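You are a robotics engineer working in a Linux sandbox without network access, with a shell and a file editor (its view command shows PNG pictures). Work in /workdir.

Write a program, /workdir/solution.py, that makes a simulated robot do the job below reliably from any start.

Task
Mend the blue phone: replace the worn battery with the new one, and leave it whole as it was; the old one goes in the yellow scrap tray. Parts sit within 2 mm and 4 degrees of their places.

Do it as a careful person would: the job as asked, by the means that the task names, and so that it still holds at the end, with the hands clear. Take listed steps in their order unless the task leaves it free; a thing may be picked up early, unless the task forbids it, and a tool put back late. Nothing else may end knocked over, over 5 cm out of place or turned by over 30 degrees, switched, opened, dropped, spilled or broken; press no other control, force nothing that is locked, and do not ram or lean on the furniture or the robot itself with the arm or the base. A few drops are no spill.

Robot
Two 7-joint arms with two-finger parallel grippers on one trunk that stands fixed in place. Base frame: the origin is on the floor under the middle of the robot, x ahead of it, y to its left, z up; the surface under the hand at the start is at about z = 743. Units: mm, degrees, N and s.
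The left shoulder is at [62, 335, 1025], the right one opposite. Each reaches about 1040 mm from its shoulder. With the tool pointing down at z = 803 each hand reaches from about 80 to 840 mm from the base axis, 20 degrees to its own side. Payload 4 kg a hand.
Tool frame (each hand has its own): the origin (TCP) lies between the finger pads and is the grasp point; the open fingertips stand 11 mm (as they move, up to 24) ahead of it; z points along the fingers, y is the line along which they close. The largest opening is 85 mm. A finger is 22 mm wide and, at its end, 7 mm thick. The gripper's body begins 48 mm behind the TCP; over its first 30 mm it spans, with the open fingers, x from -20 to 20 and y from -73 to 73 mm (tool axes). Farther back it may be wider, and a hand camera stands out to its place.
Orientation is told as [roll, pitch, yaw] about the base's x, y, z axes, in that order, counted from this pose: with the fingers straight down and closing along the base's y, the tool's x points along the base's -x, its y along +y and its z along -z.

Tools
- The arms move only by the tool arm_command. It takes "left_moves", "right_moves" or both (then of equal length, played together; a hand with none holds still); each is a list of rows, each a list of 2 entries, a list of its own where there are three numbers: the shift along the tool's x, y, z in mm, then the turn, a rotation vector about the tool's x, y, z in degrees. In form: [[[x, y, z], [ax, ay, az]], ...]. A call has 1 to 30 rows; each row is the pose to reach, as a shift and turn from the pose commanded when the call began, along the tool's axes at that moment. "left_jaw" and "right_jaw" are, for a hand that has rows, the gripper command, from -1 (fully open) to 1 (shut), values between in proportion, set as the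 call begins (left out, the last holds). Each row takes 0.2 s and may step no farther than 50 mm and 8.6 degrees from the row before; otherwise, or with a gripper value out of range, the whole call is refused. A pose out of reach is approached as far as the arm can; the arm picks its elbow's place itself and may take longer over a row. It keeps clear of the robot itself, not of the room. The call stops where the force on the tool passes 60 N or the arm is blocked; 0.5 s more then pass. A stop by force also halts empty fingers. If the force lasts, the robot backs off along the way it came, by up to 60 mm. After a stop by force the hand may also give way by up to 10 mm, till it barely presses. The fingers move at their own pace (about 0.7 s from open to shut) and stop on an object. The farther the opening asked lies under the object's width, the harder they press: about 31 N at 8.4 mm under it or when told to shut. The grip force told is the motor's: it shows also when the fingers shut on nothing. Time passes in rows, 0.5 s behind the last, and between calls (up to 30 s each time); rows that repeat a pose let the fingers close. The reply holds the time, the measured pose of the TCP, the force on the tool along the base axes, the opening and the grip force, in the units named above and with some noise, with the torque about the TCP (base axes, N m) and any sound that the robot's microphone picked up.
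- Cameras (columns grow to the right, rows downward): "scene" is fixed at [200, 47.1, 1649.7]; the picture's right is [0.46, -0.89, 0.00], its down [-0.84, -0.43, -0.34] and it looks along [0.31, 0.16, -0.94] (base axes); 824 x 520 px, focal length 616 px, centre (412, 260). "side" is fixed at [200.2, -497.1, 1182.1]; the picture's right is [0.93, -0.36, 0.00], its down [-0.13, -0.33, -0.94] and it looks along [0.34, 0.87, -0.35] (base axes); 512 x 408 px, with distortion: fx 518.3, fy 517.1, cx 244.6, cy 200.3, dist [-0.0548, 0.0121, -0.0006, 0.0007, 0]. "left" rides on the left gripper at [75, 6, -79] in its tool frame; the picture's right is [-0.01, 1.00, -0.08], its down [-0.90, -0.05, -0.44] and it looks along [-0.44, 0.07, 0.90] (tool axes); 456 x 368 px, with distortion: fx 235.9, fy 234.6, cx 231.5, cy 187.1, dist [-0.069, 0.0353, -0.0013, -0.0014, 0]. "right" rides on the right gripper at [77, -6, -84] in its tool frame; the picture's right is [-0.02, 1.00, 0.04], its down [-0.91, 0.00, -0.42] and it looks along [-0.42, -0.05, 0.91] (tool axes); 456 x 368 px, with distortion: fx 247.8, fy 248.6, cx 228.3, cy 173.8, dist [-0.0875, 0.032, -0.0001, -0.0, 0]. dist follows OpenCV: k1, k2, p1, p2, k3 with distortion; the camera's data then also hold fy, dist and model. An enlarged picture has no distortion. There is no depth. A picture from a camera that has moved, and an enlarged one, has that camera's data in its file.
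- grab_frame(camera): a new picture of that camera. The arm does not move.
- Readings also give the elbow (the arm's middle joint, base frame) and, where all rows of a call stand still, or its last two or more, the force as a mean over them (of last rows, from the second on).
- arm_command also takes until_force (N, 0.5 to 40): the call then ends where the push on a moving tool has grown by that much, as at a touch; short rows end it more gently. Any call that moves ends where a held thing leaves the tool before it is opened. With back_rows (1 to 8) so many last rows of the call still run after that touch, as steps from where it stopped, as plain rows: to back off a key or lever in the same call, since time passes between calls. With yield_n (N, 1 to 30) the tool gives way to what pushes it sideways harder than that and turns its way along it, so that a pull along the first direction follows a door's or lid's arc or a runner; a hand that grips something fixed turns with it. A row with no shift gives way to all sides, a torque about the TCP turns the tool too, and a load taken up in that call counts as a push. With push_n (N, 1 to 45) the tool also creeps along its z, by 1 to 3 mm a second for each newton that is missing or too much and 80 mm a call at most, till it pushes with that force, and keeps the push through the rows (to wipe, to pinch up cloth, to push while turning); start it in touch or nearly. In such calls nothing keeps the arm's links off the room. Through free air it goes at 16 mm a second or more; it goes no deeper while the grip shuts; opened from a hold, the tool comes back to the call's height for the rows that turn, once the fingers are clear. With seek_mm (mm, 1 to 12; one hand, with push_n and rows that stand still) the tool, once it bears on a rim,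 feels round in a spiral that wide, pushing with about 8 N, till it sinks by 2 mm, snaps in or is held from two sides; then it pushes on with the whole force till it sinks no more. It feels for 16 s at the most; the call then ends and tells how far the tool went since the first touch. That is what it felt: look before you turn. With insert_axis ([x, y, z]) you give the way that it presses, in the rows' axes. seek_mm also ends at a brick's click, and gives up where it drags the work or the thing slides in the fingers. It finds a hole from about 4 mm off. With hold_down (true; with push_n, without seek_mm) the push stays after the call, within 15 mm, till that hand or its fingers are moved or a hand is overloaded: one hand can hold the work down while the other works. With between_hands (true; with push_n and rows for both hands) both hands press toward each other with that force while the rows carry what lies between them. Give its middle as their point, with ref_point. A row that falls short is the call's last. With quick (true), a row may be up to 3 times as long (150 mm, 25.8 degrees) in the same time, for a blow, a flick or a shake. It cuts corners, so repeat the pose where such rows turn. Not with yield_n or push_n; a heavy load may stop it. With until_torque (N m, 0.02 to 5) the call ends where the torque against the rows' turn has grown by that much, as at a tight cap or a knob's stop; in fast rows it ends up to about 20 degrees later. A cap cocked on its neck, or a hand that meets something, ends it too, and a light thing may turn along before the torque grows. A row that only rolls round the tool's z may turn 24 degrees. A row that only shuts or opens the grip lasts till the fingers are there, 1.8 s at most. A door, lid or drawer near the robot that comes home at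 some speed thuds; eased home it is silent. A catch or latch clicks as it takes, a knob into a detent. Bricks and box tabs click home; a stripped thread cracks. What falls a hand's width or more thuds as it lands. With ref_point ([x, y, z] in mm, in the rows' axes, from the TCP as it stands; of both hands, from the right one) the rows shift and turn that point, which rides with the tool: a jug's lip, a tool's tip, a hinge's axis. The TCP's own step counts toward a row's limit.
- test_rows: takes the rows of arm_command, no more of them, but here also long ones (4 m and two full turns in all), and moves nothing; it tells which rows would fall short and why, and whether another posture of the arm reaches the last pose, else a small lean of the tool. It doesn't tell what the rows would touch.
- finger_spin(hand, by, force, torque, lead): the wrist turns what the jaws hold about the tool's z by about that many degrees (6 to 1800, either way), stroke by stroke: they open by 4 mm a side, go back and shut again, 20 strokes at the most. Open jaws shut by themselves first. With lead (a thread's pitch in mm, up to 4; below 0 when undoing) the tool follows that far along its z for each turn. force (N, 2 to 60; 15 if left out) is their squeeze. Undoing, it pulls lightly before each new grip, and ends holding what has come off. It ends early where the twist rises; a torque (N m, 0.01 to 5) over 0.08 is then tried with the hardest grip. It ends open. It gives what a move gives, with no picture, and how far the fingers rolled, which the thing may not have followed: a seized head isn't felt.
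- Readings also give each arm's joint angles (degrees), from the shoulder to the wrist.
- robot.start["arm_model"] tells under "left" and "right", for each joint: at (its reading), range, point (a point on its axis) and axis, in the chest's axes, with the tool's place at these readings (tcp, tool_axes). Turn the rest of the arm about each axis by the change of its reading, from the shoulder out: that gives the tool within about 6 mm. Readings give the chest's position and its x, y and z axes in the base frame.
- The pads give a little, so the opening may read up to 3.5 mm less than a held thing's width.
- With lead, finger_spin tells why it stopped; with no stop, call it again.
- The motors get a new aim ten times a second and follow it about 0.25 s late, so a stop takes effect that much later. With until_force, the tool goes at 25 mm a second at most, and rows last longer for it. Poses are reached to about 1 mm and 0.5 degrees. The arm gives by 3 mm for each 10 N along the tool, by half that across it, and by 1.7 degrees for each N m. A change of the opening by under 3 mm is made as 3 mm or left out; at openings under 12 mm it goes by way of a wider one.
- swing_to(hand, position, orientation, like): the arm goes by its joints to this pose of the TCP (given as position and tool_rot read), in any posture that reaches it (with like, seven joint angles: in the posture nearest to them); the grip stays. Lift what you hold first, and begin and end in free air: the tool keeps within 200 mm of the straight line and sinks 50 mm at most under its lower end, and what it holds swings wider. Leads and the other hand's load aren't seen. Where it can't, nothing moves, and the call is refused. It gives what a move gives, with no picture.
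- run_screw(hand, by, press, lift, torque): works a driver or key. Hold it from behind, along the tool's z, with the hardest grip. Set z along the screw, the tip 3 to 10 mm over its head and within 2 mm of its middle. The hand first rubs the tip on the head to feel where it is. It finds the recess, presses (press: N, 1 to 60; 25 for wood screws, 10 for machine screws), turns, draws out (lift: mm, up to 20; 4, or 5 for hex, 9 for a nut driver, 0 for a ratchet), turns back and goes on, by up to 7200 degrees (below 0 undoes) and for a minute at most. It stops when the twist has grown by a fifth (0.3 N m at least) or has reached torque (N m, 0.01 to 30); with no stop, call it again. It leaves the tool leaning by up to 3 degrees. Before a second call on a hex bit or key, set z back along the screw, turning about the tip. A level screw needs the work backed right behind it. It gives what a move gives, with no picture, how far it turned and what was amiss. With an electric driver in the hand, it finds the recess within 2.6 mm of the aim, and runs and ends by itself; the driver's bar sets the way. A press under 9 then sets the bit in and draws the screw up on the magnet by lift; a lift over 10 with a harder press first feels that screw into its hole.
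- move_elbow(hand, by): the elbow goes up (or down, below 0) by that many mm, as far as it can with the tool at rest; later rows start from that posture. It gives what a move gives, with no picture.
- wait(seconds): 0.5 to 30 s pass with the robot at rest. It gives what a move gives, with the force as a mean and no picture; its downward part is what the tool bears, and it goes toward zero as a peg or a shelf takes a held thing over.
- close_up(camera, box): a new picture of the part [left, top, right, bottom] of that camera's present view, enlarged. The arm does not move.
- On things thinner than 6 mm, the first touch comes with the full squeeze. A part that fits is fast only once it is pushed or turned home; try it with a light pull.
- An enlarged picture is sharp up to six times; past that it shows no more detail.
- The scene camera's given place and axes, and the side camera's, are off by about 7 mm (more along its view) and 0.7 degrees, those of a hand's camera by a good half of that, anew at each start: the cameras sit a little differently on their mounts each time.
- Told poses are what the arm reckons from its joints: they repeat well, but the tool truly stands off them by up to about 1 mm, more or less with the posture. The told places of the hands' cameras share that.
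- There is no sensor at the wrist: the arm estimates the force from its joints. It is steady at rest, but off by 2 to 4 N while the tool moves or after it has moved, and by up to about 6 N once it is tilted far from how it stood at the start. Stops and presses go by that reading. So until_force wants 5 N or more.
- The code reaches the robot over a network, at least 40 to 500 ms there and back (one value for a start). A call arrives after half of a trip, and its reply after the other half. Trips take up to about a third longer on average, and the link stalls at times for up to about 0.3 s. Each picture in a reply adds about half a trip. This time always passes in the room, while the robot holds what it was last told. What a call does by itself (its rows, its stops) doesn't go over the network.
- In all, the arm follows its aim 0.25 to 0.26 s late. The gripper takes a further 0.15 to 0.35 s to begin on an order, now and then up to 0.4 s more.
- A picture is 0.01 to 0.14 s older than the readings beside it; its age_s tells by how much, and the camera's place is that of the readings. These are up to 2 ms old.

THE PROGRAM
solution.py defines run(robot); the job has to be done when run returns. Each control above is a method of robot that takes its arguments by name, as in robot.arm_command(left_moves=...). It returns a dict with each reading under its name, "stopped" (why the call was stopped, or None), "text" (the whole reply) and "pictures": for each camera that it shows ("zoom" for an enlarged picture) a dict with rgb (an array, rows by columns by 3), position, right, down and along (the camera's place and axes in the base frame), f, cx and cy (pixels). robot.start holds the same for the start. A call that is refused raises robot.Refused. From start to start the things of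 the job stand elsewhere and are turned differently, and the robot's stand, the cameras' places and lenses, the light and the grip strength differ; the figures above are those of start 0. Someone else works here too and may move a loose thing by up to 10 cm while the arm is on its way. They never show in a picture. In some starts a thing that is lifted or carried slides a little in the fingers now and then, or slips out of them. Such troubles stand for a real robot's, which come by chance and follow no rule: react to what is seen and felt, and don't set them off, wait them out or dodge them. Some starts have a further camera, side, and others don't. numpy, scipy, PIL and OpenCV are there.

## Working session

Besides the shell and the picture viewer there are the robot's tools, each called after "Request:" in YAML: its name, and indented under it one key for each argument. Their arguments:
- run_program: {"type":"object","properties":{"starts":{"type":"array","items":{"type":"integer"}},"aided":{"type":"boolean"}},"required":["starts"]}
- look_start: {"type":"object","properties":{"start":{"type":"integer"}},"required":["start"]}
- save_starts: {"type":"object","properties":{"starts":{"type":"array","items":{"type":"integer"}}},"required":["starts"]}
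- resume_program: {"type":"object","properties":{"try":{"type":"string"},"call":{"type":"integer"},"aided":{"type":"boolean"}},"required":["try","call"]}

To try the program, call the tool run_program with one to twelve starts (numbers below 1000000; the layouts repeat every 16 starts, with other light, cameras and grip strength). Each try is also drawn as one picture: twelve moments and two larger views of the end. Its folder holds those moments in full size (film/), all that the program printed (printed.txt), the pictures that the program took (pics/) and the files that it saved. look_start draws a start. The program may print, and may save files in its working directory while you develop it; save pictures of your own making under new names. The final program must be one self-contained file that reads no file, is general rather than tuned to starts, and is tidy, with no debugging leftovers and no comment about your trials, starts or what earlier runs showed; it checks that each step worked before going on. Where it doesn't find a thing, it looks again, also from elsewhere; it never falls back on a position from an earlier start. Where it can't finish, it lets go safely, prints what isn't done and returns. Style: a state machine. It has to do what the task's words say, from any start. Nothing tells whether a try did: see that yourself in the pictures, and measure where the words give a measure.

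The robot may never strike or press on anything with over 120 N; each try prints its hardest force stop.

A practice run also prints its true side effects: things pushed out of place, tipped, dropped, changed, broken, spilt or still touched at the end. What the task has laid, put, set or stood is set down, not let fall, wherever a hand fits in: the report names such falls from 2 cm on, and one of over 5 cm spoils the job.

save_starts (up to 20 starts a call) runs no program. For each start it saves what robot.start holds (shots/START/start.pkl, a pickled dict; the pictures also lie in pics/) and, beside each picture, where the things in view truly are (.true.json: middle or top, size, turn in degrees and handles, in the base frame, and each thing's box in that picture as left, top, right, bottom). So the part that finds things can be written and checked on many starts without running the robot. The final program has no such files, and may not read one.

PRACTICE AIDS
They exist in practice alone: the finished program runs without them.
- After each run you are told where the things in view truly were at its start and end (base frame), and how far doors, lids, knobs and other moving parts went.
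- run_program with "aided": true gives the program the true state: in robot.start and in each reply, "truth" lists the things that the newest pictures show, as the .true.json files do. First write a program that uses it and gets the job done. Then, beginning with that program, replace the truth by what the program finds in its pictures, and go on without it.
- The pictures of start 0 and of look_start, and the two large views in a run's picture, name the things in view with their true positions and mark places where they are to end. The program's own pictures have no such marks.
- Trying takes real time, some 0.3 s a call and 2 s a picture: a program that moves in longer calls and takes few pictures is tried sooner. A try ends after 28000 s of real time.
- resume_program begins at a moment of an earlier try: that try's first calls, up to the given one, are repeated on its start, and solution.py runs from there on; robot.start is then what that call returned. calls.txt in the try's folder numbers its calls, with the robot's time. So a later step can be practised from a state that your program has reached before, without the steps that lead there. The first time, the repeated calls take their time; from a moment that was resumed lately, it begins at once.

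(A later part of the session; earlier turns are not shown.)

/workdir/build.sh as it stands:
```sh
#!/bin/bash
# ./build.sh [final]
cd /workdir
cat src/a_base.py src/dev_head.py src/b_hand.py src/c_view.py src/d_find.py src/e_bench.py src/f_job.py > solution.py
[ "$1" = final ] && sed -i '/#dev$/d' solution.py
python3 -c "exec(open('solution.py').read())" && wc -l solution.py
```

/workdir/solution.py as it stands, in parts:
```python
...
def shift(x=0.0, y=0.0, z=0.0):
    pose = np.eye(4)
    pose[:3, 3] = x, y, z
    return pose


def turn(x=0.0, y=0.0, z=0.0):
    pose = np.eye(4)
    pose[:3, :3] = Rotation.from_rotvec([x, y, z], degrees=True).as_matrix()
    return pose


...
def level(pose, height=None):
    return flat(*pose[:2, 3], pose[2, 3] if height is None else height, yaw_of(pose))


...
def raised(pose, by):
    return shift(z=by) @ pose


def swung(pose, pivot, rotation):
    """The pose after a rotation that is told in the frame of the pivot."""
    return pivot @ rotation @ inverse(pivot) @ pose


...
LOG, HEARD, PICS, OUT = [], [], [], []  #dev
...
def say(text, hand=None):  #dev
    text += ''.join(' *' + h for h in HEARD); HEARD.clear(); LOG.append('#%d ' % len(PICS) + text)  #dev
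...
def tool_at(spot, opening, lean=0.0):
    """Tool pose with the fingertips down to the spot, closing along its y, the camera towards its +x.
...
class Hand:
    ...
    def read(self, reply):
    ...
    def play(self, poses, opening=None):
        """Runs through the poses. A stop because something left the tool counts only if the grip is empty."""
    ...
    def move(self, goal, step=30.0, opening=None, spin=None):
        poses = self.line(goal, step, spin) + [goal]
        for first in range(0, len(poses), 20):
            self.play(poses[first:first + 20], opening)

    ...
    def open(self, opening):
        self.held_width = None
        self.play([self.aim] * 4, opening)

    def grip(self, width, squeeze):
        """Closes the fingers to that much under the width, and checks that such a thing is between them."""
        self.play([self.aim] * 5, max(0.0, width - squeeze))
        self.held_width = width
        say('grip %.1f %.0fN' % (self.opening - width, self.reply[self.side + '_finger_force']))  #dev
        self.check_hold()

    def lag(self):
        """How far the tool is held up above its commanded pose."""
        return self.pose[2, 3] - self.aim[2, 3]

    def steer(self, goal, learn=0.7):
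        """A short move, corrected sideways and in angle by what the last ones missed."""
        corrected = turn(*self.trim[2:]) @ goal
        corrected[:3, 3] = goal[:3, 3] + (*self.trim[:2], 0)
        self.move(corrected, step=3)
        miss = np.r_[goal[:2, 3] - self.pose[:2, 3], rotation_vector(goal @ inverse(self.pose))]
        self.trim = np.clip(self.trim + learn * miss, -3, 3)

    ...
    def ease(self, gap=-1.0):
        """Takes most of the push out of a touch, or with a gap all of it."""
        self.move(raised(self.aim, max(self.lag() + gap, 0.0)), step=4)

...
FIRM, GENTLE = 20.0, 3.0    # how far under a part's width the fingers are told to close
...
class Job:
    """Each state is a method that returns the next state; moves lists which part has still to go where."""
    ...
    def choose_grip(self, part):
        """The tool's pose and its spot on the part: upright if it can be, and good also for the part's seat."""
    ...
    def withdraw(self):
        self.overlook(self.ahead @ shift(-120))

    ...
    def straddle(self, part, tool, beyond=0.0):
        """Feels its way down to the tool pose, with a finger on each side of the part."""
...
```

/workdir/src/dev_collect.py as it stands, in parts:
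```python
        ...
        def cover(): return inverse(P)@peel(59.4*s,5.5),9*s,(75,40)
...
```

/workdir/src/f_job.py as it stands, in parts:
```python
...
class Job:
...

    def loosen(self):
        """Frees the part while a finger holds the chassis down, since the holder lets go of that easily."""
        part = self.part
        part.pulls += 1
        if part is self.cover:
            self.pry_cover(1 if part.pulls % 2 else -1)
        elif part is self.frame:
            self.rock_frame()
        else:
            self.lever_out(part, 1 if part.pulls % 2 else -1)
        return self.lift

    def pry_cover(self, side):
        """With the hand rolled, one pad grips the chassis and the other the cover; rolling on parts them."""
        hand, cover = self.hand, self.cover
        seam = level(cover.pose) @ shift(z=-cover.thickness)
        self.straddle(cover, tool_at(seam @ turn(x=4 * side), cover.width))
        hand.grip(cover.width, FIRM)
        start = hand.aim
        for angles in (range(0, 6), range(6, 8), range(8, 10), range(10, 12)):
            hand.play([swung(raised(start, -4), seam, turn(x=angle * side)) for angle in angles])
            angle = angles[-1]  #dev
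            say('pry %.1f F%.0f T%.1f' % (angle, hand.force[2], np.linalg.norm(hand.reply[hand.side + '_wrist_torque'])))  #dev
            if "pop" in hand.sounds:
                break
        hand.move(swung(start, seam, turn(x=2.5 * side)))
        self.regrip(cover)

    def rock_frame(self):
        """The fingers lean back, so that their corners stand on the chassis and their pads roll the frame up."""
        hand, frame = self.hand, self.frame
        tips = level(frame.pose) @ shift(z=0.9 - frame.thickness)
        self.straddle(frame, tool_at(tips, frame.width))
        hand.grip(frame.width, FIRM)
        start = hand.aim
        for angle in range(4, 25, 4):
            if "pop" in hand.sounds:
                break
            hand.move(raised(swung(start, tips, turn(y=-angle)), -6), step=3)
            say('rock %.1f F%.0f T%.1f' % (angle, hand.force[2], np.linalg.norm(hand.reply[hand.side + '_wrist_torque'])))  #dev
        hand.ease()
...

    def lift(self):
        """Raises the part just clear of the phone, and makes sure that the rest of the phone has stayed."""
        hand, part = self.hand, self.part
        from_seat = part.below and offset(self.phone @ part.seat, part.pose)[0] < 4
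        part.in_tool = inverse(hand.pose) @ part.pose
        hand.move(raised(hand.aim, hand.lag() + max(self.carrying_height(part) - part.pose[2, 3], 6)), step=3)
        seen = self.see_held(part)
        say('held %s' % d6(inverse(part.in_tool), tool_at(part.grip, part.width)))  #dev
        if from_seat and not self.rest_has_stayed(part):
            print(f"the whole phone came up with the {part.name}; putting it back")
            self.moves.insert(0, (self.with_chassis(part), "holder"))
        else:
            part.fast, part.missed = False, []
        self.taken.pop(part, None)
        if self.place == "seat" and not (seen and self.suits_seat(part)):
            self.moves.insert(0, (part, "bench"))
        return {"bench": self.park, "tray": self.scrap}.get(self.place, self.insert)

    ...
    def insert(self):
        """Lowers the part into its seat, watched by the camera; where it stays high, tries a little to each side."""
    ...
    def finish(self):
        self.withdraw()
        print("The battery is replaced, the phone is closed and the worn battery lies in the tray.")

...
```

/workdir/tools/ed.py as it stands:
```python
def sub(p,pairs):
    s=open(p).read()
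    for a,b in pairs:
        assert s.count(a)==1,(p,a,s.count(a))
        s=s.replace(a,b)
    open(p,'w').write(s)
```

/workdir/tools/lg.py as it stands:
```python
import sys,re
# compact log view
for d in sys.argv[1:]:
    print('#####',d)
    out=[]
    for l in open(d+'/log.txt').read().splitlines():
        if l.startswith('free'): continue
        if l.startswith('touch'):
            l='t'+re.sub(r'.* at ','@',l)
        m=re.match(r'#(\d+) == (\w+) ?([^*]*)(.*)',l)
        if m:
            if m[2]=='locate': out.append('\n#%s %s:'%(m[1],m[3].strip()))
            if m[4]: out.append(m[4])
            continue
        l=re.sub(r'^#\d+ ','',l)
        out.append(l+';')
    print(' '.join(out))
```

View /tmp/a.png

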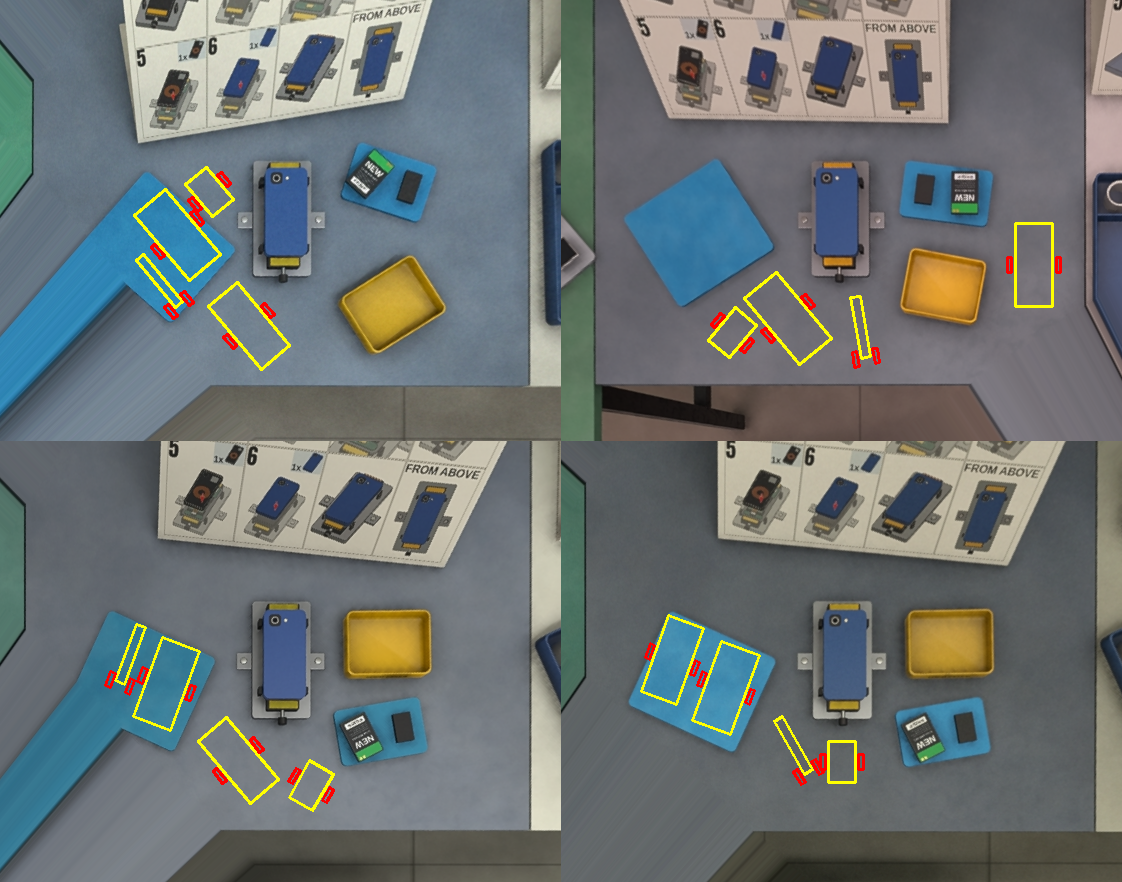

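```bash
cd /workdir && for r in runs/03[3-9]_start*; do case $r in *037*) continue;; esac; python3 tools/lg.py $r | awk -v r=${r#runs/} '/cal s/{match($0,/cal s[0-9.]+/); s=substr($0,RSTART+5,RLENGTH-5)} /inner frame>bench: seat/{sub(/.*seat \([^)]*\); /,""); gsub(/rock /,""); gsub(/\.0 /," "); gsub(/held \([^)]*\); /,""); sub(/rest None.*/,"CAME UP"); sub(/; rest.*/,""); print r, s, $0}'; done | cut -c1-170
```

```text
033_start0 0.995 grip 0.6; 4 F12 T0.5; 8 F13 T0.3 *pop
033_start5 1.005 grip -0.1; 4 F11 T0.7; 8 F14 T0.7 *pop
034_start0 0.998 grip 0.4; 4 F10 T0.1; 8 F13 T0.5; 12 F12 T0.6 *pop; held (3.8 -.6 .4 -.2 -12.1 .3) *pop; CAME UP
034_start0 0.998 grip 0.0; 4 F12 T0.4; 8 F11 T0.5; 12 F12 T0.6 *pop; held (3.7 -.2 .3 -.2 -12.4 .4) *pop; CAME UP
034_start0 0.998 grip 0.4; 4 F11 T0.4; 8 F11 T0.6; 12 F10 T0.4 *pop
034_start11 1.024 grip 0.1; 4 F6 T2.2; 8 F6 T2.0; 12 F12 T0.9 *pop
034_start14 0.922 grip 0.0; 4 F9 T1.5; 8 F12 T0.5 *pop
034_start3 1.073 grip -0.1; 4 F7 T0.7; 8 F12 T0.4 *pop
034_start4 0.958 grip 0.2; 4 F11 T0.5; 8 F10 T0.6 *pop
034_start9 0.982 grip -0.2; 4 F11 T0.8; 8 F14 T0.9 *pop
035_start1 0.950 grip 0.2 64N; 4 F11 T0.8; 8 F12 T0.9; 12 F15 T1.1 *pop; grip 0.2 63N
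035_start10 1.011 TROUBLE the phone has shifted in its holder; 
035_start10 1.011 grip 0.4 28N; 4 F12 T0.6; 8 F10 T0.5 *pop; grip 0.4 28N
035_start11 1.025 grip 0.4 97N; 4 F9 T1.6; 8 F9 T2.1; 12 F16 T1.2 *pop; grip 0 97N
035_start14 0.920 grip 0.1 69N; 4 F10 T1.3; 8 F14 T0.5 *pop; grip 0.1 69N
035_start2 0.997 grip 0.3 71N; 4 F10 T1.3; 8 F16 T1.3 *pop; grip -0.1 71N
035_start6 0.918 grip -0.2 37N; 4 F12 T0.5; 8 F11 T0.7 *pop; grip -0.2 36N *snap; held (.6 0 .6 -.1 -.4 .1) *pop
035_start7 0.961 grip 0.4 90N; 4 F8 T0.9; 8 F15 T1.3 *pop; grip -0 90N
035_start8 1.022 grip 0.2 61N; 4 F7 T1.2; 8 F8 T1.1; 12 F11 T0.7 *pop; grip 0.2 62N
036_start100 0.955 grip 0.3 23N; 4 F10 T0.8; 8 F14 T0.8 *pop; grip -0.1 22N
036_start101 1.002 grip 0.1 55N; 4 F12 T0.6; 8 F13 T0.4 *pop; grip 0.1 54N
036_start102 0.915 grip 0.1 68N; 4 F9 T1.1; 8 F14 T0.8 *pop; grip 0.1 68N
036_start103 0.963 grip -0.1 69N; 4 F8 T0.9; 8 F9 T0.8; 12 F11 T0.5 *pop; grip -0.1 69N
036_start12 1.041 t@-0.6 F8; press F18 (0 .4 -1.1 0) *snap; press F51 (-.2 -.5 -1.1 0); grip -0.1 74N; 4 F11 T1.0; 8 F11 T0.7; 12 F13 T0.5 *pop; grip -0.1 74N
036_start13 1.011 grip 0 29N; 4 F10 T0.8; 8 F10 T0.5; 12 F12 T0.6 *pop; grip 0 30N
036_start15 0.970 grip -0.2 34N; 4 F10 T0.8; 8 F10 T0.7 *pop; grip -0.2 34N
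036_start8 1.021 t@-0.7 F4; press F50 (-.2 .1 -.5 0); grip 0.2 63N; 4 F6 T1.2; 8 F8 T1.2; 12 F9 T1 *pop; grip 0.2 62N
038_start104 1.022 grip 0.2 86N; 4 F8 T1.9; 8 F8 T1.2; 12 F12 T1 *pop; grip 0.2 87N
038_start105 0.982 grip -0.1 66N; 4 F8 T0.8; 8 F10 T0.7; 12 F14 T0.6 *pop; grip -0.1 66N
038_start106 1.015 grip 0.1 26N; 4 F8 T0.6; 8 F7 T0.8; 12 F8 T0.7 *pop; grip 0.1 25N
038_start107 1.029 grip -0.3 51N; 4 F8 T0.4; 8 F8 T0.2; 12 F10 T0.3 *pop; grip -0.3 51N
038_start108 1.038 grip 0 60N; 4 F8 T0.8; 8 F10 T0.7 *pop; grip 0 60N
038_start109 1.010 grip 0.1 45N; 4 F9 T0.8; 8 F10 T0.9; 12 F12 T0.8 *pop; grip 0.1 45N
038_start110 0.919 grip 0.3 86N; 4 F8 T0.7; 8 F8 T0.7; 12 F8 T1.0; 16 F10 T0.2 *pop; grip 0.3 86N
038_start111 0.964 grip 0.2 37N; 4 F10 T0.4; 8 F13 T0.6 *pop; grip 0.2 37N
039_start112 0.999 grip 0.1 49N; 4 F12 T0.7; 8 F14 T0.9; 12 F15 T0.6 *pop; grip -0.2 49N
039_start113 0.952 grip 0.6 60N; 4 F11 T0.6 *pop; grip 0.6 60N *snap; held (.6 .3 1.4 .2 -.3 0) *pop; CAME UP
039_start113 0.952 grip 0.6 60N; 4 F8 T0.4 *pop; grip 0.6 60N
039_start114 0.997 grip 0.1 26N; 4 F11 T0.5; 8 F11 T0.4; 12 F12 T0.5; 16 F14 T0.6; 20 F13 T0.7; 24 F16 T0.6; grip 0.4 26N; held (-.2 .4 .4 -.1 0 0) *pop; CAME UP
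039_start114 0.997 grip 0.4 26N; 4 F10 T0.2; 8 F10 T0.3; 12 F11 T0.8; 16 F13 T0.8; 20 F14 T0.8; 24 F14 T0.5; grip 0.4 26N; held (-.8 .5 .8 -.4 -.1 .1) *pop
039_start115 1.070 grip -0 93N; 4 F8 T0.9; 8 F9 T0.2 *pop; grip 0.4 93N
039_start116 0.956 grip -0.1 66N; 4 F11 T0.7; 8 F10 T1.0; 12 F13 T0.7 *pop; grip -0.1 66N
039_start117 1.011 grip -0.5 62N; 4 F13 T0.7; 8 F13 T1.2; 12 F12 T0.8; 16 F15 T1 *pop; grip -0.5 63N *snap; held (-.2 .2 .2 .2 -.4 .2) *pop; CAME UP
039_start117 1.011 t@-0.5 F7; press F50 (.1 0 -.5 -.1); grip -0.5 63N; 4 F11 T0.7; 8 F14 T1.0; 12 F14 T1.1; 16 F14 T1.2 *pop; grip -0.5 63N *snap; held (-.4 .5 .4 .1 -.5 
039_start117 1.011 grip -0.5 63N; 4 F11 T1.0; 8 F12 T0.6 *pop; grip -0.5 62N
039_start118 0.918 grip -0.2 67N; 4 F12 T0.6; 8 F13 T0.4 *pop; grip -0.2 67N
039_start119 0.958 grip 0.1 69N; 4 F6 T2.1; 8 F14 T0.9 *pop; grip 0.5 69N
039_start120 1.019 grip 0.4 27N; 4 F7 T0.8; 8 F7 T1 *pop; grip 0.4 28N
039_start121 0.983 grip -0.1 47N; 4 F8 T0.5; 8 F10 T0.6; 12 F11 T0.6 *pop; grip -0.1 47N
039_start122 1.011 grip 0.5 24N; 4 F8 T0.3; 8 F8 T0.5 *pop; grip 0.5 24N
039_start123 1.031 grip 0.3 89N; 4 F8 T0.9; 8 F8 T0.8; 12 F10 T0.5 *pop; grip -0.4 88N
```

```bash
cd /workdir && cat > src/t_frame.py <<'EOF'


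class FrameJob(Job):
    n = 0
    def plan_moves(self, c):
        Job.plan_moves(self, c)
        self.moves = [(self.cover, "bench")] + [(self.frame, "seat")] * 6
    def next_move(self):
        self.frame.fast = True; self.frame.pulls = 0
        return Job.next_move(self)
    def rock_frame(self):
        self.n += 1
        if self.n > 9: self.moves = []; self.withdraw(); raise SystemExit
        hand, frame = self.hand, self.frame
        tips = level(frame.pose) @ shift(z=0.9 - frame.thickness)
        self.straddle(frame, tool_at(tips, frame.width))
        hand.grip(frame.width, FIRM)
        start = hand.aim
        if self.n % 3 == 1:
            for angle in range(4, 25, 4):
                if "pop" in hand.sounds: break
                hand.move(raised(swung(start, tips, turn(y=-angle)), -6), step=3)
                say('rock %d F%.0f' % (angle, hand.force[2]))
        else:
            side = 1 if self.n % 3 == 2 else -1
            pivot = tips @ shift(y=-side * (frame.width / 2 + 2))
            for angle in range(2, 11, 2):
                if "pop" in hand.sounds: break
                hand.move(raised(swung(start, pivot, turn(x=side * angle)), -6), step=3)
                say('roll %d F%.0f' % (side * angle, hand.force[2]))
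        hand.ease(); say('e')
        hand.open(frame.width + 8); say('o')
        hand.steer(self.choose_grip(frame)[0]); say('s')
        hand.grip(frame.width, GENTLE)
def run(robot):
    try: return FrameJob(robot).run()
    except SystemExit: pass
    finally:
        say('end'); open('log.txt', 'w').write('\n'.join(LOG) + '\n'); pickle.dump(PICS, open('pics.pkl', 'wb'))
EOF
./build.sh && cat src/t_frame.py >> solution.py
```

```text
1313 solution.py
```

Request:
run_program:
  starts: [113,114,117,110]
  aided: true

```text
start 113: the program ran to its end; ended at 876 s after 692 calls; force stops 0; side effects: none; picture: runs/040_start113/film.png
truly, at the start (base frame, mm): new battery middle [435.0, 90.0, 762.0], turned -83.0 degrees; phone chassis middle [595.0, 164.0, 774.0], turned -88.0 degrees; blue back cover middle [595.0, 164.0, 778.0], turned -88.0 degrees; scrap top [637.0, 5.0, 750.0], turned -98.0 degrees; small battery board middle [426.0, 56.0, 753.0], turned -99.0 degrees; blue parts board middle [562.0, 360.0, 750.0], turned -89.0 degrees; yellow scrap tray middle [637.0, 5.0, 759.0], turned -98.0 degrees; blue cleaning caddy middle [553.0, -323.0, 767.0], turned -88.0 degrees; white keymat middle [501.0, 590.0, 763.0], turned -73.0 degrees; leaflet middle [830.0, 180.0, 884.0], turned -92.0 degrees; clear screen lens middle [565.0, 609.0, 761.0], turned -73.0 degrees
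truly, at the end (base frame, mm): new battery middle [435.0, 90.0, 762.0], turned -83.0 degrees; phone chassis middle [595.0, 164.0, 774.0], turned -88.0 degrees; black inner frame middle [595.0, 164.0, 777.0], turned -88.0 degrees; blue back cover middle [577.0, 313.0, 757.0], turned -88.0 degrees; scrap top [637.0, 5.0, 750.0], turned -98.0 degrees; small battery board middle [426.0, 56.0, 753.0], turned -99.0 degrees; blue parts board middle [562.0, 360.0, 750.0], turned -89.0 degrees; yellow scrap tray middle [637.0, 5.0, 759.0], turned -98.0 degrees; blue cleaning caddy middle [553.0, -323.0, 767.0], turned -88.0 degrees; leaflet middle [830.0, 180.0, 884.0], turned -92.0 degrees; white spray bottle middle [686.0, -514.0, 799.0], turned -81.0 degrees
The battery is replaced, the phone is closed and the worn battery lies in the tray.

start 114: the program ran to its end; ended at 905 s after 816 calls; force stops 0; side effects: none; picture: runs/040_start114/film.png
truly, at the start (base frame, mm): new battery middle [465.0, -47.0, 752.0], turned 111.0 degrees; phone chassis middle [570.0, 108.0, 765.0], turned -90.0 degrees; blue back cover middle [570.0, 108.0, 768.0], turned -90.0 degrees; scrap top [621.0, -27.0, 740.0], turned -78.0 degrees; small battery board middle [471.0, -84.0, 743.0], turned -77.0 degrees; blue parts board middle [545.0, 346.0, 739.0], turned -56.0 degrees; yellow scrap tray middle [621.0, -27.0, 748.0], turned -78.0 degrees; blue cleaning caddy middle [471.0, -368.0, 755.0], turned -90.0 degrees; leaflet middle [806.0, 185.0, 871.0], turned -92.0 degrees; white keymat middle [476.0, 606.0, 752.0], turned -92.0 degrees; clear screen lens middle [539.0, 604.0, 750.0], turned -92.0 degrees
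truly, at the end (base frame, mm): new battery middle [465.0, -47.0, 752.0], turned 111.0 degrees; phone chassis middle [570.0, 108.0, 765.0], turned -90.0 degrees; black inner frame middle [570.0, 108.0, 767.0], turned -90.0 degrees; blue back cover middle [556.0, 301.0, 746.0], turned -60.0 degrees; scrap top [621.0, -27.0, 740.0], turned -78.0 degrees; small battery board middle [471.0, -84.0, 743.0], turned -77.0 degrees; yellow scrap tray middle [621.0, -27.0, 748.0], turned -78.0 degrees; blue parts board middle [545.0, 346.0, 739.0], turned -56.0 degrees; blue cleaning caddy middle [471.0, -368.0, 755.0], turned -90.0 degrees; white spray bottle middle [661.0, -529.0, 792.0], turned -90.0 degrees; leaflet middle [806.0, 185.0, 871.0], turned -92.0 degrees; small wooden rack middle [631.0, -597.0, 775.0], turned -90.0 degrees
park: the part is not between the fingers
looking for the back cover
the whole phone came up with the inner frame; putting it back
The battery is replaced, the phone is closed and the worn battery lies in the tray.

start 117: the program ran to its end; ended at 1259 s after 851 calls; force stops 0; side effects: none; picture: runs/040_start117/film.png
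truly, at the start (base frame, mm): new battery middle [617.0, 18.0, 749.0], turned -94.0 degrees; phone chassis middle [558.0, 120.0, 762.0], turned -91.0 degrees; blue back cover middle [558.0, 120.0, 766.0], turned -91.0 degrees; scrap top [463.0, -33.0, 737.0], turned -82.0 degrees; blue parts board middle [488.0, 311.0, 736.0], turned -111.0 degrees; yellow scrap tray middle [463.0, -33.0, 745.0], turned -82.0 degrees; small battery board middle [612.0, -12.0, 740.0], turned -103.0 degrees; small display middle [541.0, 547.0, 748.0], turned -121.0 degrees; blue cleaning caddy middle [516.0, -371.0, 752.0], turned -78.0 degrees; clear screen lens middle [486.0, 579.0, 748.0], turned -121.0 degrees; white keymat middle [432.0, 612.0, 749.0], turned -121.0 degrees
truly, at the end (base frame, mm): new battery middle [617.0, 18.0, 749.0], turned -94.0 degrees; phone chassis middle [558.0, 120.0, 762.0], turned -91.0 degrees; black inner frame middle [558.0, 120.0, 765.0], turned -90.0 degrees; blue back cover middle [489.0, 268.0, 744.0], turned -101.0 degrees; scrap top [463.0, -33.0, 737.0], turned -82.0 degrees; yellow scrap tray middle [463.0, -33.0, 745.0], turned -82.0 degrees; blue parts board middle [488.0, 311.0, 736.0], turned -111.0 degrees; small battery board middle [612.0, -12.0, 740.0], turned -103.0 degrees; blue cleaning caddy middle [516.0, -371.0, 752.0], turned -78.0 degrees; white spray bottle middle [642.0, -521.0, 789.0], turned -91.0 degrees; small wooden rack middle [613.0, -586.0, 771.0], turned -91.0 degrees; yellow dust brush middle [640.0, -653.0, 793.0], turned -91.0 degrees; leaflet middle [815.0, 104.0, 860.0], turned -96.0 degrees
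The battery is replaced, the phone is closed and the worn battery lies in the tray.

start 110: the program ran to its end; ended at 868 s after 797 calls; force stops 0; side effects: none; picture: runs/040_start110/film.png
truly, at the start (base frame, mm): new battery middle [547.0, 208.0, 762.0], turned 93.0 degrees; phone chassis middle [698.0, 283.0, 774.0], turned -78.0 degrees; blue back cover middle [698.0, 283.0, 777.0], turned -78.0 degrees; scrap top [769.0, 155.0, 751.0], turned -95.0 degrees; blue parts board middle [626.0, 511.0, 750.0], turned -112.0 degrees; clear screen lens middle [563.0, 730.0, 762.0], turned -120.0 degrees; small display middle [620.0, 697.0, 762.0], turned -120.0 degrees; white keymat middle [506.0, 764.0, 763.0], turned -120.0 degrees; small battery board middle [558.0, 173.0, 753.0], turned -68.0 degrees; red front cover middle [626.0, 782.0, 757.0], turned -120.0 degrees; wide parts board middle [600.0, 795.0, 754.0], turned -120.0 degrees; silver arrow pad middle [541.0, 831.0, 763.0], turned -120.0 degrees; blue cleaning caddy middle [772.0, -193.0, 766.0], turned -74.0 degrees
truly, at the end (base frame, mm): new battery middle [547.0, 208.0, 762.0], turned 93.0 degrees; phone chassis middle [698.0, 283.0, 774.0], turned -78.0 degrees; black inner frame middle [698.0, 283.0, 776.0], turned -78.0 degrees; blue back cover middle [633.0, 464.0, 757.0], turned -108.0 degrees; scrap top [769.0, 155.0, 751.0], turned -95.0 degrees; small battery board middle [558.0, 173.0, 753.0], turned -68.0 degrees; yellow scrap tray middle [769.0, 155.0, 760.0], turned -95.0 degrees; blue parts board middle [626.0, 511.0, 750.0], turned -112.0 degrees; leaflet middle [920.0, 453.0, 882.0], turned -73.0 degrees
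The battery is replaced, the phone is closed and the worn battery lies in the tray.
```

```bash
cd /workdir && for r in runs/040_start*; do python3 tools/lg.py $r | awk -v r=${r#runs/} '/inner frame>seat: seat/{sub(/^[^;]*; /,""); gsub(/held \([^)]*\)/,"held"); sub(/rest None.*/,"CAME UP"); sub(/; rest.*/,""); print r, $0}'; done | cut -c10-200; grep -c TROUBLE runs/040*/log.txt
```

```text
110 grip 0.3 85N; rock 4 F9; rock 8 F9; rock 12 F10 *pop; e; o; s; grip 0.3 22N; held
110 grip 0.3 85N; roll 2 F7; roll 4 F8 *pop; e; o; s; grip 0.3 22N; held
110 grip 0.3 85N; roll -2 F6; roll -4 F4; roll -6 F6 *pop; e; o; s; grip 0.3 22N; held
110 grip 0.3 86N; rock 4 F9; rock 8 F10; rock 12 F12 *pop; e; o; s; grip 0.3 22N; held
110 grip 0.3 86N; roll 2 F8; roll 4 F8 *pop; e; o; s; grip 0.3 23N; held
110 grip 0.3 86N; roll -2 F8; roll -4 F6; roll -6 F7 *pop; e; o; s; grip 0.3 22N; held
113 grip 0.3 60N; rock 4 F8; rock 8 F8 *pop; e; o; s; grip 0.7 23N; held
113 grip 0.7 60N; roll 2 F6; roll 4 F8 *pop; e; o; s; grip 0.3 22N; held
113 grip 0.7 60N; roll -2 F6; roll -4 F4; roll -6 F7 *pop; e; o; s; grip 0.3 22N; held
113 grip 0.7 59N; rock 4 F7; rock 8 F10 *pop; e; o; s; grip 0.3 22N; held
113 grip 0.7 59N; roll 2 F5; roll 4 F5; roll 6 F5 *pop; e; o; s; grip 0.3 22N; held
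113 grip 0.7 60N; roll -2 F5; roll -4 F6 *pop; e; o; s; grip 0.3 23N; held
114 grip 0.2 26N; rock 4 F9; rock 8 F9; rock 12 F10 *pop; e; o *snap; s; grip 0.2 18N; held *pop; CAME UP
114 grip 0.2 26N; roll 2 F9; roll 4 F7; roll 6 F5 *pop; e; o *snap; s; grip 0.2 18N; held *pop
114 grip 0.2 26N; roll -2 F9; roll -4 F8 *pop; e; o; s; grip 0.2 18N; held
114 grip 0.2 26N; rock 4 F10; rock 8 F11; rock 12 F13; rock 16 F14; rock 20 F16; rock 24 F19; e; o; s; grip 0.5 18N; held *pop
114 grip 0.2 26N; roll 2 F10; roll 4 F10 *pop; e; o; s; grip 0.2 17N; held
114 grip 0.2 26N; roll -2 F9; roll -4 F10 *pop; e; o; s; grip 0.2 18N; held
114 grip 0.2 26N; rock 4 F11; rock 8 F10; rock 12 F11; rock 16 F13; rock 20 F15; rock 24 F15; e; o; s; grip 0.2 18N; held *pop
117 t@-0.7 F6; press F51 (0 0 -.6 0); grip -0.5 63N; rock 4 F12; rock 8 F13; rock 12 F14 *pop; e; o; s; grip -0.2 17N; held
117 grip -0.5 63N; roll 2 F8; roll 4 F10; roll 6 F10 *pop; e; o; s; grip -0.5 17N; held
117 grip -0.5 63N; roll -2 F8; roll -4 F6; roll -6 F9 *pop; e; o; s; grip -0.5 18N; held
117 grip -0.5 63N; rock 4 F12; rock 8 F12; rock 12 F13; rock 16 F16 *pop; e; o; s; grip -0.5 17N; held
117 grip -0.5 63N; roll 2 F10; roll 4 F8; roll 6 F9 *pop; e; o; s; grip -0.5 18N; held
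117 t@-0.5 F4; press F51 (.2 -.2 -.5 -.1); grip -0.5 63N; roll -2 F11; roll -4 F7; roll -6 F10 *pop; e; o; s; grip -0.5 18N; held
runs/040_start110/log.txt:0
runs/040_start113/log.txt:0
runs/040_start114/log.txt:1
runs/040_start117/log.txt:0
```

```bash
cd /workdir && python3 - <<'EOF'
import sys; sys.path.insert(0,'tools')
from ed import sub
s=open('src/f_job.py').read()
i=s.index('    def loosen(self):'); j=s.index('    def lift(self):')
s=s[:i]+'''    def loosen(self):
        """Frees the part while a finger holds the chassis down, since the holder lets go of that easily."""
        part = self.part
        part.pulls += 1
        method = {self.cover: self.pry_cover, self.frame: self.pry_frame}.get(part, self.lever_out)
        method(part, 1 if part.pulls % 2 else -1)
        return self.lift

    def pry_cover(self, cover, side):
        """With the hand rolled, one pad grips the chassis and the other the cover; rolling on parts them."""
        hand = self.hand
        seam = level(cover.pose) @ shift(z=-cover.thickness)
        self.straddle(cover, tool_at(seam @ turn(x=4 * side), cover.width))
        hand.grip(cover.width, FIRM)
        start = hand.aim
        for angles in (range(0, 6), range(6, 8), range(8, 10), range(10, 12)):
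            hand.play([swung(raised(start, -4), seam, turn(x=angle * side)) for angle in angles])
            angle = angles[-1]  #dev
            say('pry %.1f F%.0f T%.1f' % (angle, hand.force[2], np.linalg.norm(hand.reply[hand.side + '_wrist_torque'])))  #dev
            if "pop" in hand.sounds:
                break
        hand.move(swung(start, seam, turn(x=2.5 * side)))
        hand.open(cover.width + 8)
        hand.steer(self.choose_grip(cover)[0])
        hand.grip(cover.width, FIRM)

    def pry_frame(self, frame, side):
        """The fingertips stand on the chassis's narrow ledge, and the hand rolls over one of them."""
        hand = self.hand
        ledge = level(frame.pose) @ shift(z=0.9 - frame.thickness)
        self.straddle(frame, tool_at(ledge, frame.width))
        hand.grip(frame.width, FIRM)
        upright = hand.aim
        pivot = ledge @ shift(y=-side * (frame.width / 2 + 2))
        for angle in range(2, 11, 2):
            hand.move(raised(swung(upright, pivot, turn(x=angle * side)), -6), step=3)
            say('roll %d F%.0f' % (angle * side, hand.force[2]))  #dev
            if "pop" in hand.sounds:
                break
        self.straighten(frame, upright)

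    def lever_out(self, part, side):
        """The fingertips stand on the floor beside the part, and the hand rolls over one of them."""
        hand = self.hand
        floor = level(part.pose) @ shift(part.grip[0, 3], 0, -part.thickness)
        self.straddle(part, tool_at(floor, part.width + 7), beyond=4)
        hand.grip(part.width, FIRM)
        upright, start = hand.pose, hand.aim
        pivot = floor @ shift(y=-side * (part.width / 2 + 7))
        angle = side * (12 if part is self.link else 7)
        hand.play([swung(start, pivot, turn(x=angle * k / 8)) for k in range(1, 9)])
        say('lever F%.0f' % hand.force[2])  #dev
        self.straighten(part, upright)

    def straighten(self, part, upright):
        """Draws the loosened part out of its seat, and rolls the hand back."""
        self.hand.move(raised(self.hand.aim, self.hand.lag() + 6), step=3)
        self.hand.move(raised(upright, 9))
        part.pose = raised(part.pose, 9)

'''+s[j:]
open('src/f_job.py','w').write(s)
t=open('src/t_frame.py').read()
i=t.index('    def rock_frame'); j=t.index('def run(robot)')
open('src/t_frame.py','w').write(t[:i]+"    def finish(self): self.withdraw()\n"+t[j:])
EOF
sed -i 's/"seat")\] \* 6/"seat")] * 5/' src/t_frame.py; ./build.sh && cat src/t_frame.py >> solution.py
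```

```text
1309 solution.py
```

Request:
run_program:
  starts: [0,114,117,122,11]
  aided: true

```text
start 0: the program ran to its end; ended at 579 s after 584 calls; force stops 0; side effects: none; picture: runs/041_start0/film.png
truly, at the start (base frame, mm): new battery middle [437.0, 132.0, 758.0], turned 69.0 degrees; phone chassis middle [539.0, 270.0, 772.0], turned -80.0 degrees; blue back cover middle [539.0, 270.0, 775.0], turned -80.0 degrees; scrap top [616.0, 161.0, 747.0], turned -86.0 degrees; blue parts board middle [556.0, 450.0, 746.0], turned -113.0 degrees; small battery board middle [427.0, 98.0, 750.0], turned -116.0 degrees; blue cleaning caddy middle [546.0, -221.0, 765.0], turned -76.0 degrees; white keymat middle [452.0, 712.0, 759.0], turned -56.0 degrees; yellow scrap tray middle [616.0, 161.0, 756.0], turned -86.0 degrees; clear screen lens middle [506.0, 748.0, 757.0], turned -56.0 degrees; silver arrow pad middle [407.0, 771.0, 759.0], turned -56.0 degrees
truly, at the end (base frame, mm): new battery middle [437.0, 132.0, 758.0], turned 69.0 degrees; phone chassis middle [539.0, 270.0, 772.0], turned -80.0 degrees; black inner frame middle [539.0, 270.0, 775.0], turned -79.0 degrees; blue back cover middle [551.0, 406.0, 754.0], turned -110.0 degrees; scrap top [616.0, 161.0, 747.0], turned -86.0 degrees; small battery board middle [427.0, 98.0, 750.0], turned -116.0 degrees; yellow scrap tray middle [616.0, 161.0, 756.0], turned -86.0 degrees; blue parts board middle [556.0, 450.0, 746.0], turned -113.0 degrees; leaflet middle [792.0, 199.0, 866.0], turned -82.0 degrees; blue cleaning caddy middle [546.0, -221.0, 765.0], turned -76.0 degrees

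start 114: the program ran to its end; ended at 712 s after 655 calls; force stops 0; side effects: none; picture: runs/041_start114/film.png
truly, at the start (base frame, mm): new battery middle [465.0, -47.0, 752.0], turned 111.0 degrees; phone chassis middle [570.0, 108.0, 765.0], turned -90.0 degrees; blue back cover middle [570.0, 108.0, 768.0], turned -90.0 degrees; scrap top [621.0, -27.0, 740.0], turned -78.0 degrees; small battery board middle [471.0, -84.0, 743.0], turned -77.0 degrees; blue parts board middle [545.0, 346.0, 739.0], turned -56.0 degrees; yellow scrap tray middle [621.0, -27.0, 748.0], turned -78.0 degrees; blue cleaning caddy middle [471.0, -368.0, 755.0], turned -90.0 degrees; leaflet middle [806.0, 185.0, 871.0], turned -92.0 degrees; white keymat middle [476.0, 606.0, 752.0], turned -92.0 degrees; clear screen lens middle [539.0, 604.0, 750.0], turned -92.0 degrees
truly, at the end (base frame, mm): new battery middle [465.0, -47.0, 752.0], turned 111.0 degrees; phone chassis middle [570.0, 108.0, 765.0], turned -90.0 degrees; black inner frame middle [570.0, 108.0, 767.0], turned -91.0 degrees; blue back cover middle [557.0, 301.0, 746.0], turned -61.0 degrees; scrap top [621.0, -27.0, 740.0], turned -78.0 degrees; small battery board middle [471.0, -84.0, 743.0], turned -77.0 degrees; yellow scrap tray middle [621.0, -27.0, 748.0], turned -78.0 degrees; blue parts board middle [545.0, 346.0, 739.0], turned -56.0 degrees; blue cleaning caddy middle [471.0, -368.0, 755.0], turned -90.0 degrees; white spray bottle middle [661.0, -529.0, 792.0], turned -90.0 degrees; leaflet middle [806.0, 185.0, 871.0], turned -92.0 degrees; small wooden rack middle [631.0, -597.0, 775.0], turned -90.0 degrees
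the whole phone came up with the inner frame; putting it back

start 117: the program ran to its end; ended at 922 s after 627 calls; force stops 0; side effects: none; picture: runs/041_start117/film.png
truly, at the start (base frame, mm): new battery middle [617.0, 18.0, 749.0], turned -94.0 degrees; phone chassis middle [558.0, 120.0, 762.0], turned -91.0 degrees; blue back cover middle [558.0, 120.0, 766.0], turned -91.0 degrees; scrap top [463.0, -33.0, 737.0], turned -82.0 degrees; blue parts board middle [488.0, 311.0, 736.0], turned -111.0 degrees; yellow scrap tray middle [463.0, -33.0, 745.0], turned -82.0 degrees; small battery board middle [612.0, -12.0, 740.0], turned -103.0 degrees; small display middle [541.0, 547.0, 748.0], turned -121.0 degrees; blue cleaning caddy middle [516.0, -371.0, 752.0], turned -78.0 degrees; clear screen lens middle [486.0, 579.0, 748.0], turned -121.0 degrees; white keymat middle [432.0, 612.0, 749.0], turned -121.0 degrees
truly, at the end (base frame, mm): new battery middle [617.0, 18.0, 749.0], turned -94.0 degrees; phone chassis middle [558.0, 120.0, 762.0], turned -91.0 degrees; black inner frame middle [558.0, 120.0, 765.0], turned -91.0 degrees; blue back cover middle [488.0, 268.0, 744.0], turned -101.0 degrees; scrap top [463.0, -33.0, 737.0], turned -82.0 degrees; yellow scrap tray middle [463.0, -33.0, 745.0], turned -82.0 degrees; blue parts board middle [488.0, 311.0, 736.0], turned -111.0 degrees; small battery board middle [612.0, -12.0, 740.0], turned -103.0 degrees; blue cleaning caddy middle [516.0, -371.0, 752.0], turned -78.0 degrees; white spray bottle middle [642.0, -521.0, 789.0], turned -91.0 degrees; small wooden rack middle [613.0, -586.0, 771.0], turned -91.0 degrees; yellow dust brush middle [640.0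, -653.0, 793.0], turned -91.0 degrees; leaflet middle [815.0, 104.0, 860.0], turned -96.0 degrees

start 122: the program ran to its end; ended at 657 s after 656 calls; force stops 0; side effects: none; picture: runs/041_start122/film.png
truly, at the start (base frame, mm): new battery middle [519.0, 7.0, 749.0], turned 69.0 degrees; phone chassis middle [689.0, 27.0, 763.0], turned -95.0 degrees; blue back cover middle [689.0, 27.0, 767.0], turned -95.0 degrees; scrap top [709.0, -118.0, 737.0], turned -84.0 degrees; blue parts board middle [672.0, 253.0, 737.0], turned -96.0 degrees; small battery board middle [517.0, -26.0, 740.0], turned -90.0 degrees; yellow scrap tray middle [709.0, -118.0, 746.0], turned -84.0 degrees; small display middle [658.0, 450.0, 748.0], turned -149.0 degrees; clear screen lens middle [625.0, 505.0, 748.0], turned -149.0 degrees; blue cleaning caddy middle [557.0, -494.0, 755.0], turned -73.0 degrees; white keymat middle [591.0, 561.0, 750.0], turned -149.0 degrees; red front cover middle [707.0, 522.0, 744.0], turned -149.0 degrees
truly, at the end (base frame, mm): new battery middle [519.0, 7.0, 749.0], turned 69.0 degrees; phone chassis middle [689.0, 27.0, 763.0], turned -95.0 degrees; black inner frame middle [689.0, 27.0, 766.0], turned -95.0 degrees; blue back cover middle [683.0, 203.0, 744.0], turned -96.0 degrees; scrap top [709.0, -118.0, 737.0], turned -84.0 degrees; small battery board middle [517.0, -26.0, 740.0], turned -90.0 degrees; yellow scrap tray middle [709.0, -118.0, 746.0], turned -84.0 degrees; blue parts board middle [672.0, 253.0, 737.0], turned -96.0 degrees; blue cleaning caddy middle [557.0, -494.0, 755.0], turned -73.0 degrees; leaflet middle [935.0, 57.0, 873.0], turned -92.0 degrees

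start 11: the program ran to its end; ended at 937 s after 764 calls; force stops 0; side effects: none; picture: runs/041_start11/film.png
truly, at the start (base frame, mm): new battery middle [723.0, -322.0, 753.0], turned 81.0 degrees; phone chassis middle [713.0, -130.0, 766.0], turned -98.0 degrees; blue back cover middle [713.0, -130.0, 770.0], turned -98.0 degrees; scrap top [587.0, -270.0, 740.0], turned 71.0 degrees; blue parts board middle [724.0, 87.0, 740.0], turned -66.0 degrees; yellow scrap tray middle [587.0, -270.0, 749.0], turned 71.0 degrees; blue cleaning caddy middle [586.0, -602.0, 756.0], turned -98.0 degrees; small display middle [716.0, 294.0, 751.0], turned -147.0 degrees; clear screen lens middle [680.0, 350.0, 751.0], turned -147.0 degrees; small battery board middle [730.0, -295.0, 743.0], turned 75.0 degrees
truly, at the end (base frame, mm): new battery middle [723.0, -322.0, 753.0], turned 81.0 degrees; phone chassis middle [713.0, -130.0, 766.0], turned -98.0 degrees; black inner frame middle [713.0, -130.0, 769.0], turned -98.0 degrees; blue back cover middle [577.0, -24.0, 741.0], turned -58.0 degrees; scrap top [587.0, -270.0, 740.0], turned 71.0 degrees; yellow scrap tray middle [587.0, -270.0, 749.0], turned 71.0 degrees; small battery board middle [730.0, -295.0, 743.0], turned 75.0 degrees; blue parts board middle [724.0, 87.0, 740.0], turned -66.0 degrees; white keymat middle [644.0, 406.0, 753.0], turned -147.0 degrees; leaflet middle [966.0, -118.0, 871.0], turned -99.0 degrees
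```

```bash
cd /workdir && for r in runs/041_start*; do python3 tools/lg.py $r | awk -v r=${r#runs/} '/inner frame>seat: seat/{sub(/^[^;]*; /,""); gsub(/roll /,""); sub(/rest None.*/,"CAME UP"); n=gsub(/insert/,"insert"); sub(/; rest.*/,""); print r, $0, "ins", n}'; done | cut -c10-200; python3 tools/lg.py runs/041_start11 | sed -n 4,5p | cut -c1-800
```

```text
0 grip 0.5 30N; 2 F10; 4 F8 *pop; held (-.6 -.4 -.2 -1.2 -.3 .3) ins 1
0 grip 0.5 31N; 2 F9; 4 F9 *pop; held (0 -.6 -.1 -1.6 -.2 .3) ins 1
0 grip 0.5 31N; 2 F9; 4 F10 *pop; held (-.2 -.9 -.3 -1.6 -.5 .4) ins 1
0 grip 0.5 31N; 2 F10; 4 F11 *pop; held (0 -.5 0 -1.5 -.4 .4) ins 1
0 grip 0.5 31N; 2 F10; 4 F8 *pop; held (-1.2 -.1 2.0 -.2 -.4 .6) ins 1
11 grip 0.1 97N; 2 F8; 4 F4; 6 F6 *pop; held (.3 -.3 -.6 -.9 .4 -.1) ins 1
11 grip 0.1 97N; 2 F4; 4 F3; 6 F0; 8 F-0; 10 F-0; *pop held (.1 -.1 -.1 -.4 -.2 0) ins 1
11 grip 0.1 97N; 2 F10; 4 F5; 6 F2; 8 F-0; 10 F-0; *pop held (0 -.1 .4 -.7 -.3 -.2) ins 1
11 t@-0.5 F2; press F52 (.1 0 -.7 0); grip 0.1 97N; 2 F8; 4 F5; 6 F1; 8 F-1; 10 F6 *pop; held (.1 -.1 -.3 -.2 0 -.1) ins 1
11 grip 0.1 97N; 2 F6; 4 F4; 6 F1; 8 F-1; 10 F6 *pop; held (-.3 -.4 -.1 -.5 -.3 -.1) ins 1
114 grip 0.4 25N; 2 F7; 4 F3 *pop; *pop held (-.4 -1.0 -2.3 -2.3 .2 0); CAME UP ins 0
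114 grip 0.1 25N; 2 F9; 4 F6; 6 F4 *pop; held (-.3 -1.0 .1 -2.7 0 .1) ins 1
114 grip 0.4 26N; 2 F9; 4 F7; 6 F9 *pop; held (-.1 -.9 -.2 -2.5 0 0) ins 1
114 grip 0.1 26N; 2 F9; 4 F7; 6 F9 *pop; held (0 -.9 -.7 -2.3 .1 .1) ins 1
114 grip 0.1 25N; 2 F10; 4 F11 *pop; held (-.3 -.5 -.7 -2.0 -.1 .1) ins 1
114 grip 0.1 25N; 2 F8; 4 F9 *pop; held (.2 -.6 -.6 -1.8 -.2 .1) ins 1
117 grip -0.3 62N; 2 F10; 4 F7; 6 F10 *pop; held (.4 -1.0 -.4 -1.1 -.3 .1) ins 1
117 grip -0.3 63N; 2 F9; 4 F11 *pop; held (.4 -.6 -.8 -.5 -.6 0) ins 1
117 grip -0.3 63N; 2 F10; 4 F12 *pop; held (-.4 -.9 -.8 -.5 -.3 .1) ins 1
117 grip -0.3 63N; 2 F11; 4 F10 *pop; held (.1 -.8 -.6 -.4 -.5 0) ins 1
117 grip -0.3 63N; 2 F10; 4 F9; 6 F9 *pop; held (-.5 -1.1 -.3 -1.4 -.5 .1) ins 1
122 grip 0.3 25N; 2 F7; 4 F6 *pop; held (-.3 -.3 -.5 -.6 -.2 0) ins 1
122 grip 0.3 25N; 2 F7; 4 F8 *pop; held (-.8 -.1 -.5 -.5 -.4 .3) ins 1
122 grip 0.3 25N; 2 F10; 4 F7 *pop; held (-.4 -.6 .1 -1.6 -.2 .3) ins 1
122 grip 0.3 25N; 2 F6; 4 F7 *pop; held (-.5 0 -.6 -.4 .1 .2) ins 1
122 grip 0.3 25N; 2 F7; 4 F6 *pop; held (0 0 -.5 -.4 .4 .2) ins 1
#11 inner frame>seat: seat (.1 -.7 .4 0 0 -.1); grip 0.1 97N; roll 2 F8; roll 4 F4; roll 6 F6 *pop; held (.3 -.3 -.6 -.9 .4 -.1); rest 1.00 (-.2 0 .3 -.1); t@1.0 F4; insert (.4 .1 1.1 -.2 .1 -.1); press F22 (.2 .1 -.2 0); opened 1.6 0N; released (-.6 .1 .2 .1 -.1 0); sits (-.3 .2 1.4 0 0 -.2); t@-0.3 F4; press F39 (-.4 -.3 -1.7 .1) *snap; press F52 (-.2 .2 -1.0 .1); sits (0 0 .2 0 0 -.1); 
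#19 inner frame>seat: seat (.1 -.1 0 0 0 -.1); grip 0.1 97N; roll 2 F4; roll 4 F3; roll 6 F0; roll 8 F-0; roll 10 F-0; *pop held (.1 -.1 -.1 -.4 -.2 0); rest 1.00 (-.4 0 .3 0); t@1.6 F5; insert (-.1 -.1 1.4 0 -.1 0); press F22 (.5 .3 -.4 0); opened 1.6 0N; released (-.2 -.4 0 0 .2 1.4); sits (0 -.1 1.9 0 0 1.4); t@-0.5 F2; press F43 (-.2 .1 -1.9 .1) *snap; press F50 (-1.0 -.6 -.6 0); sits (.1 -.1 .1 0 0 .9); 
```

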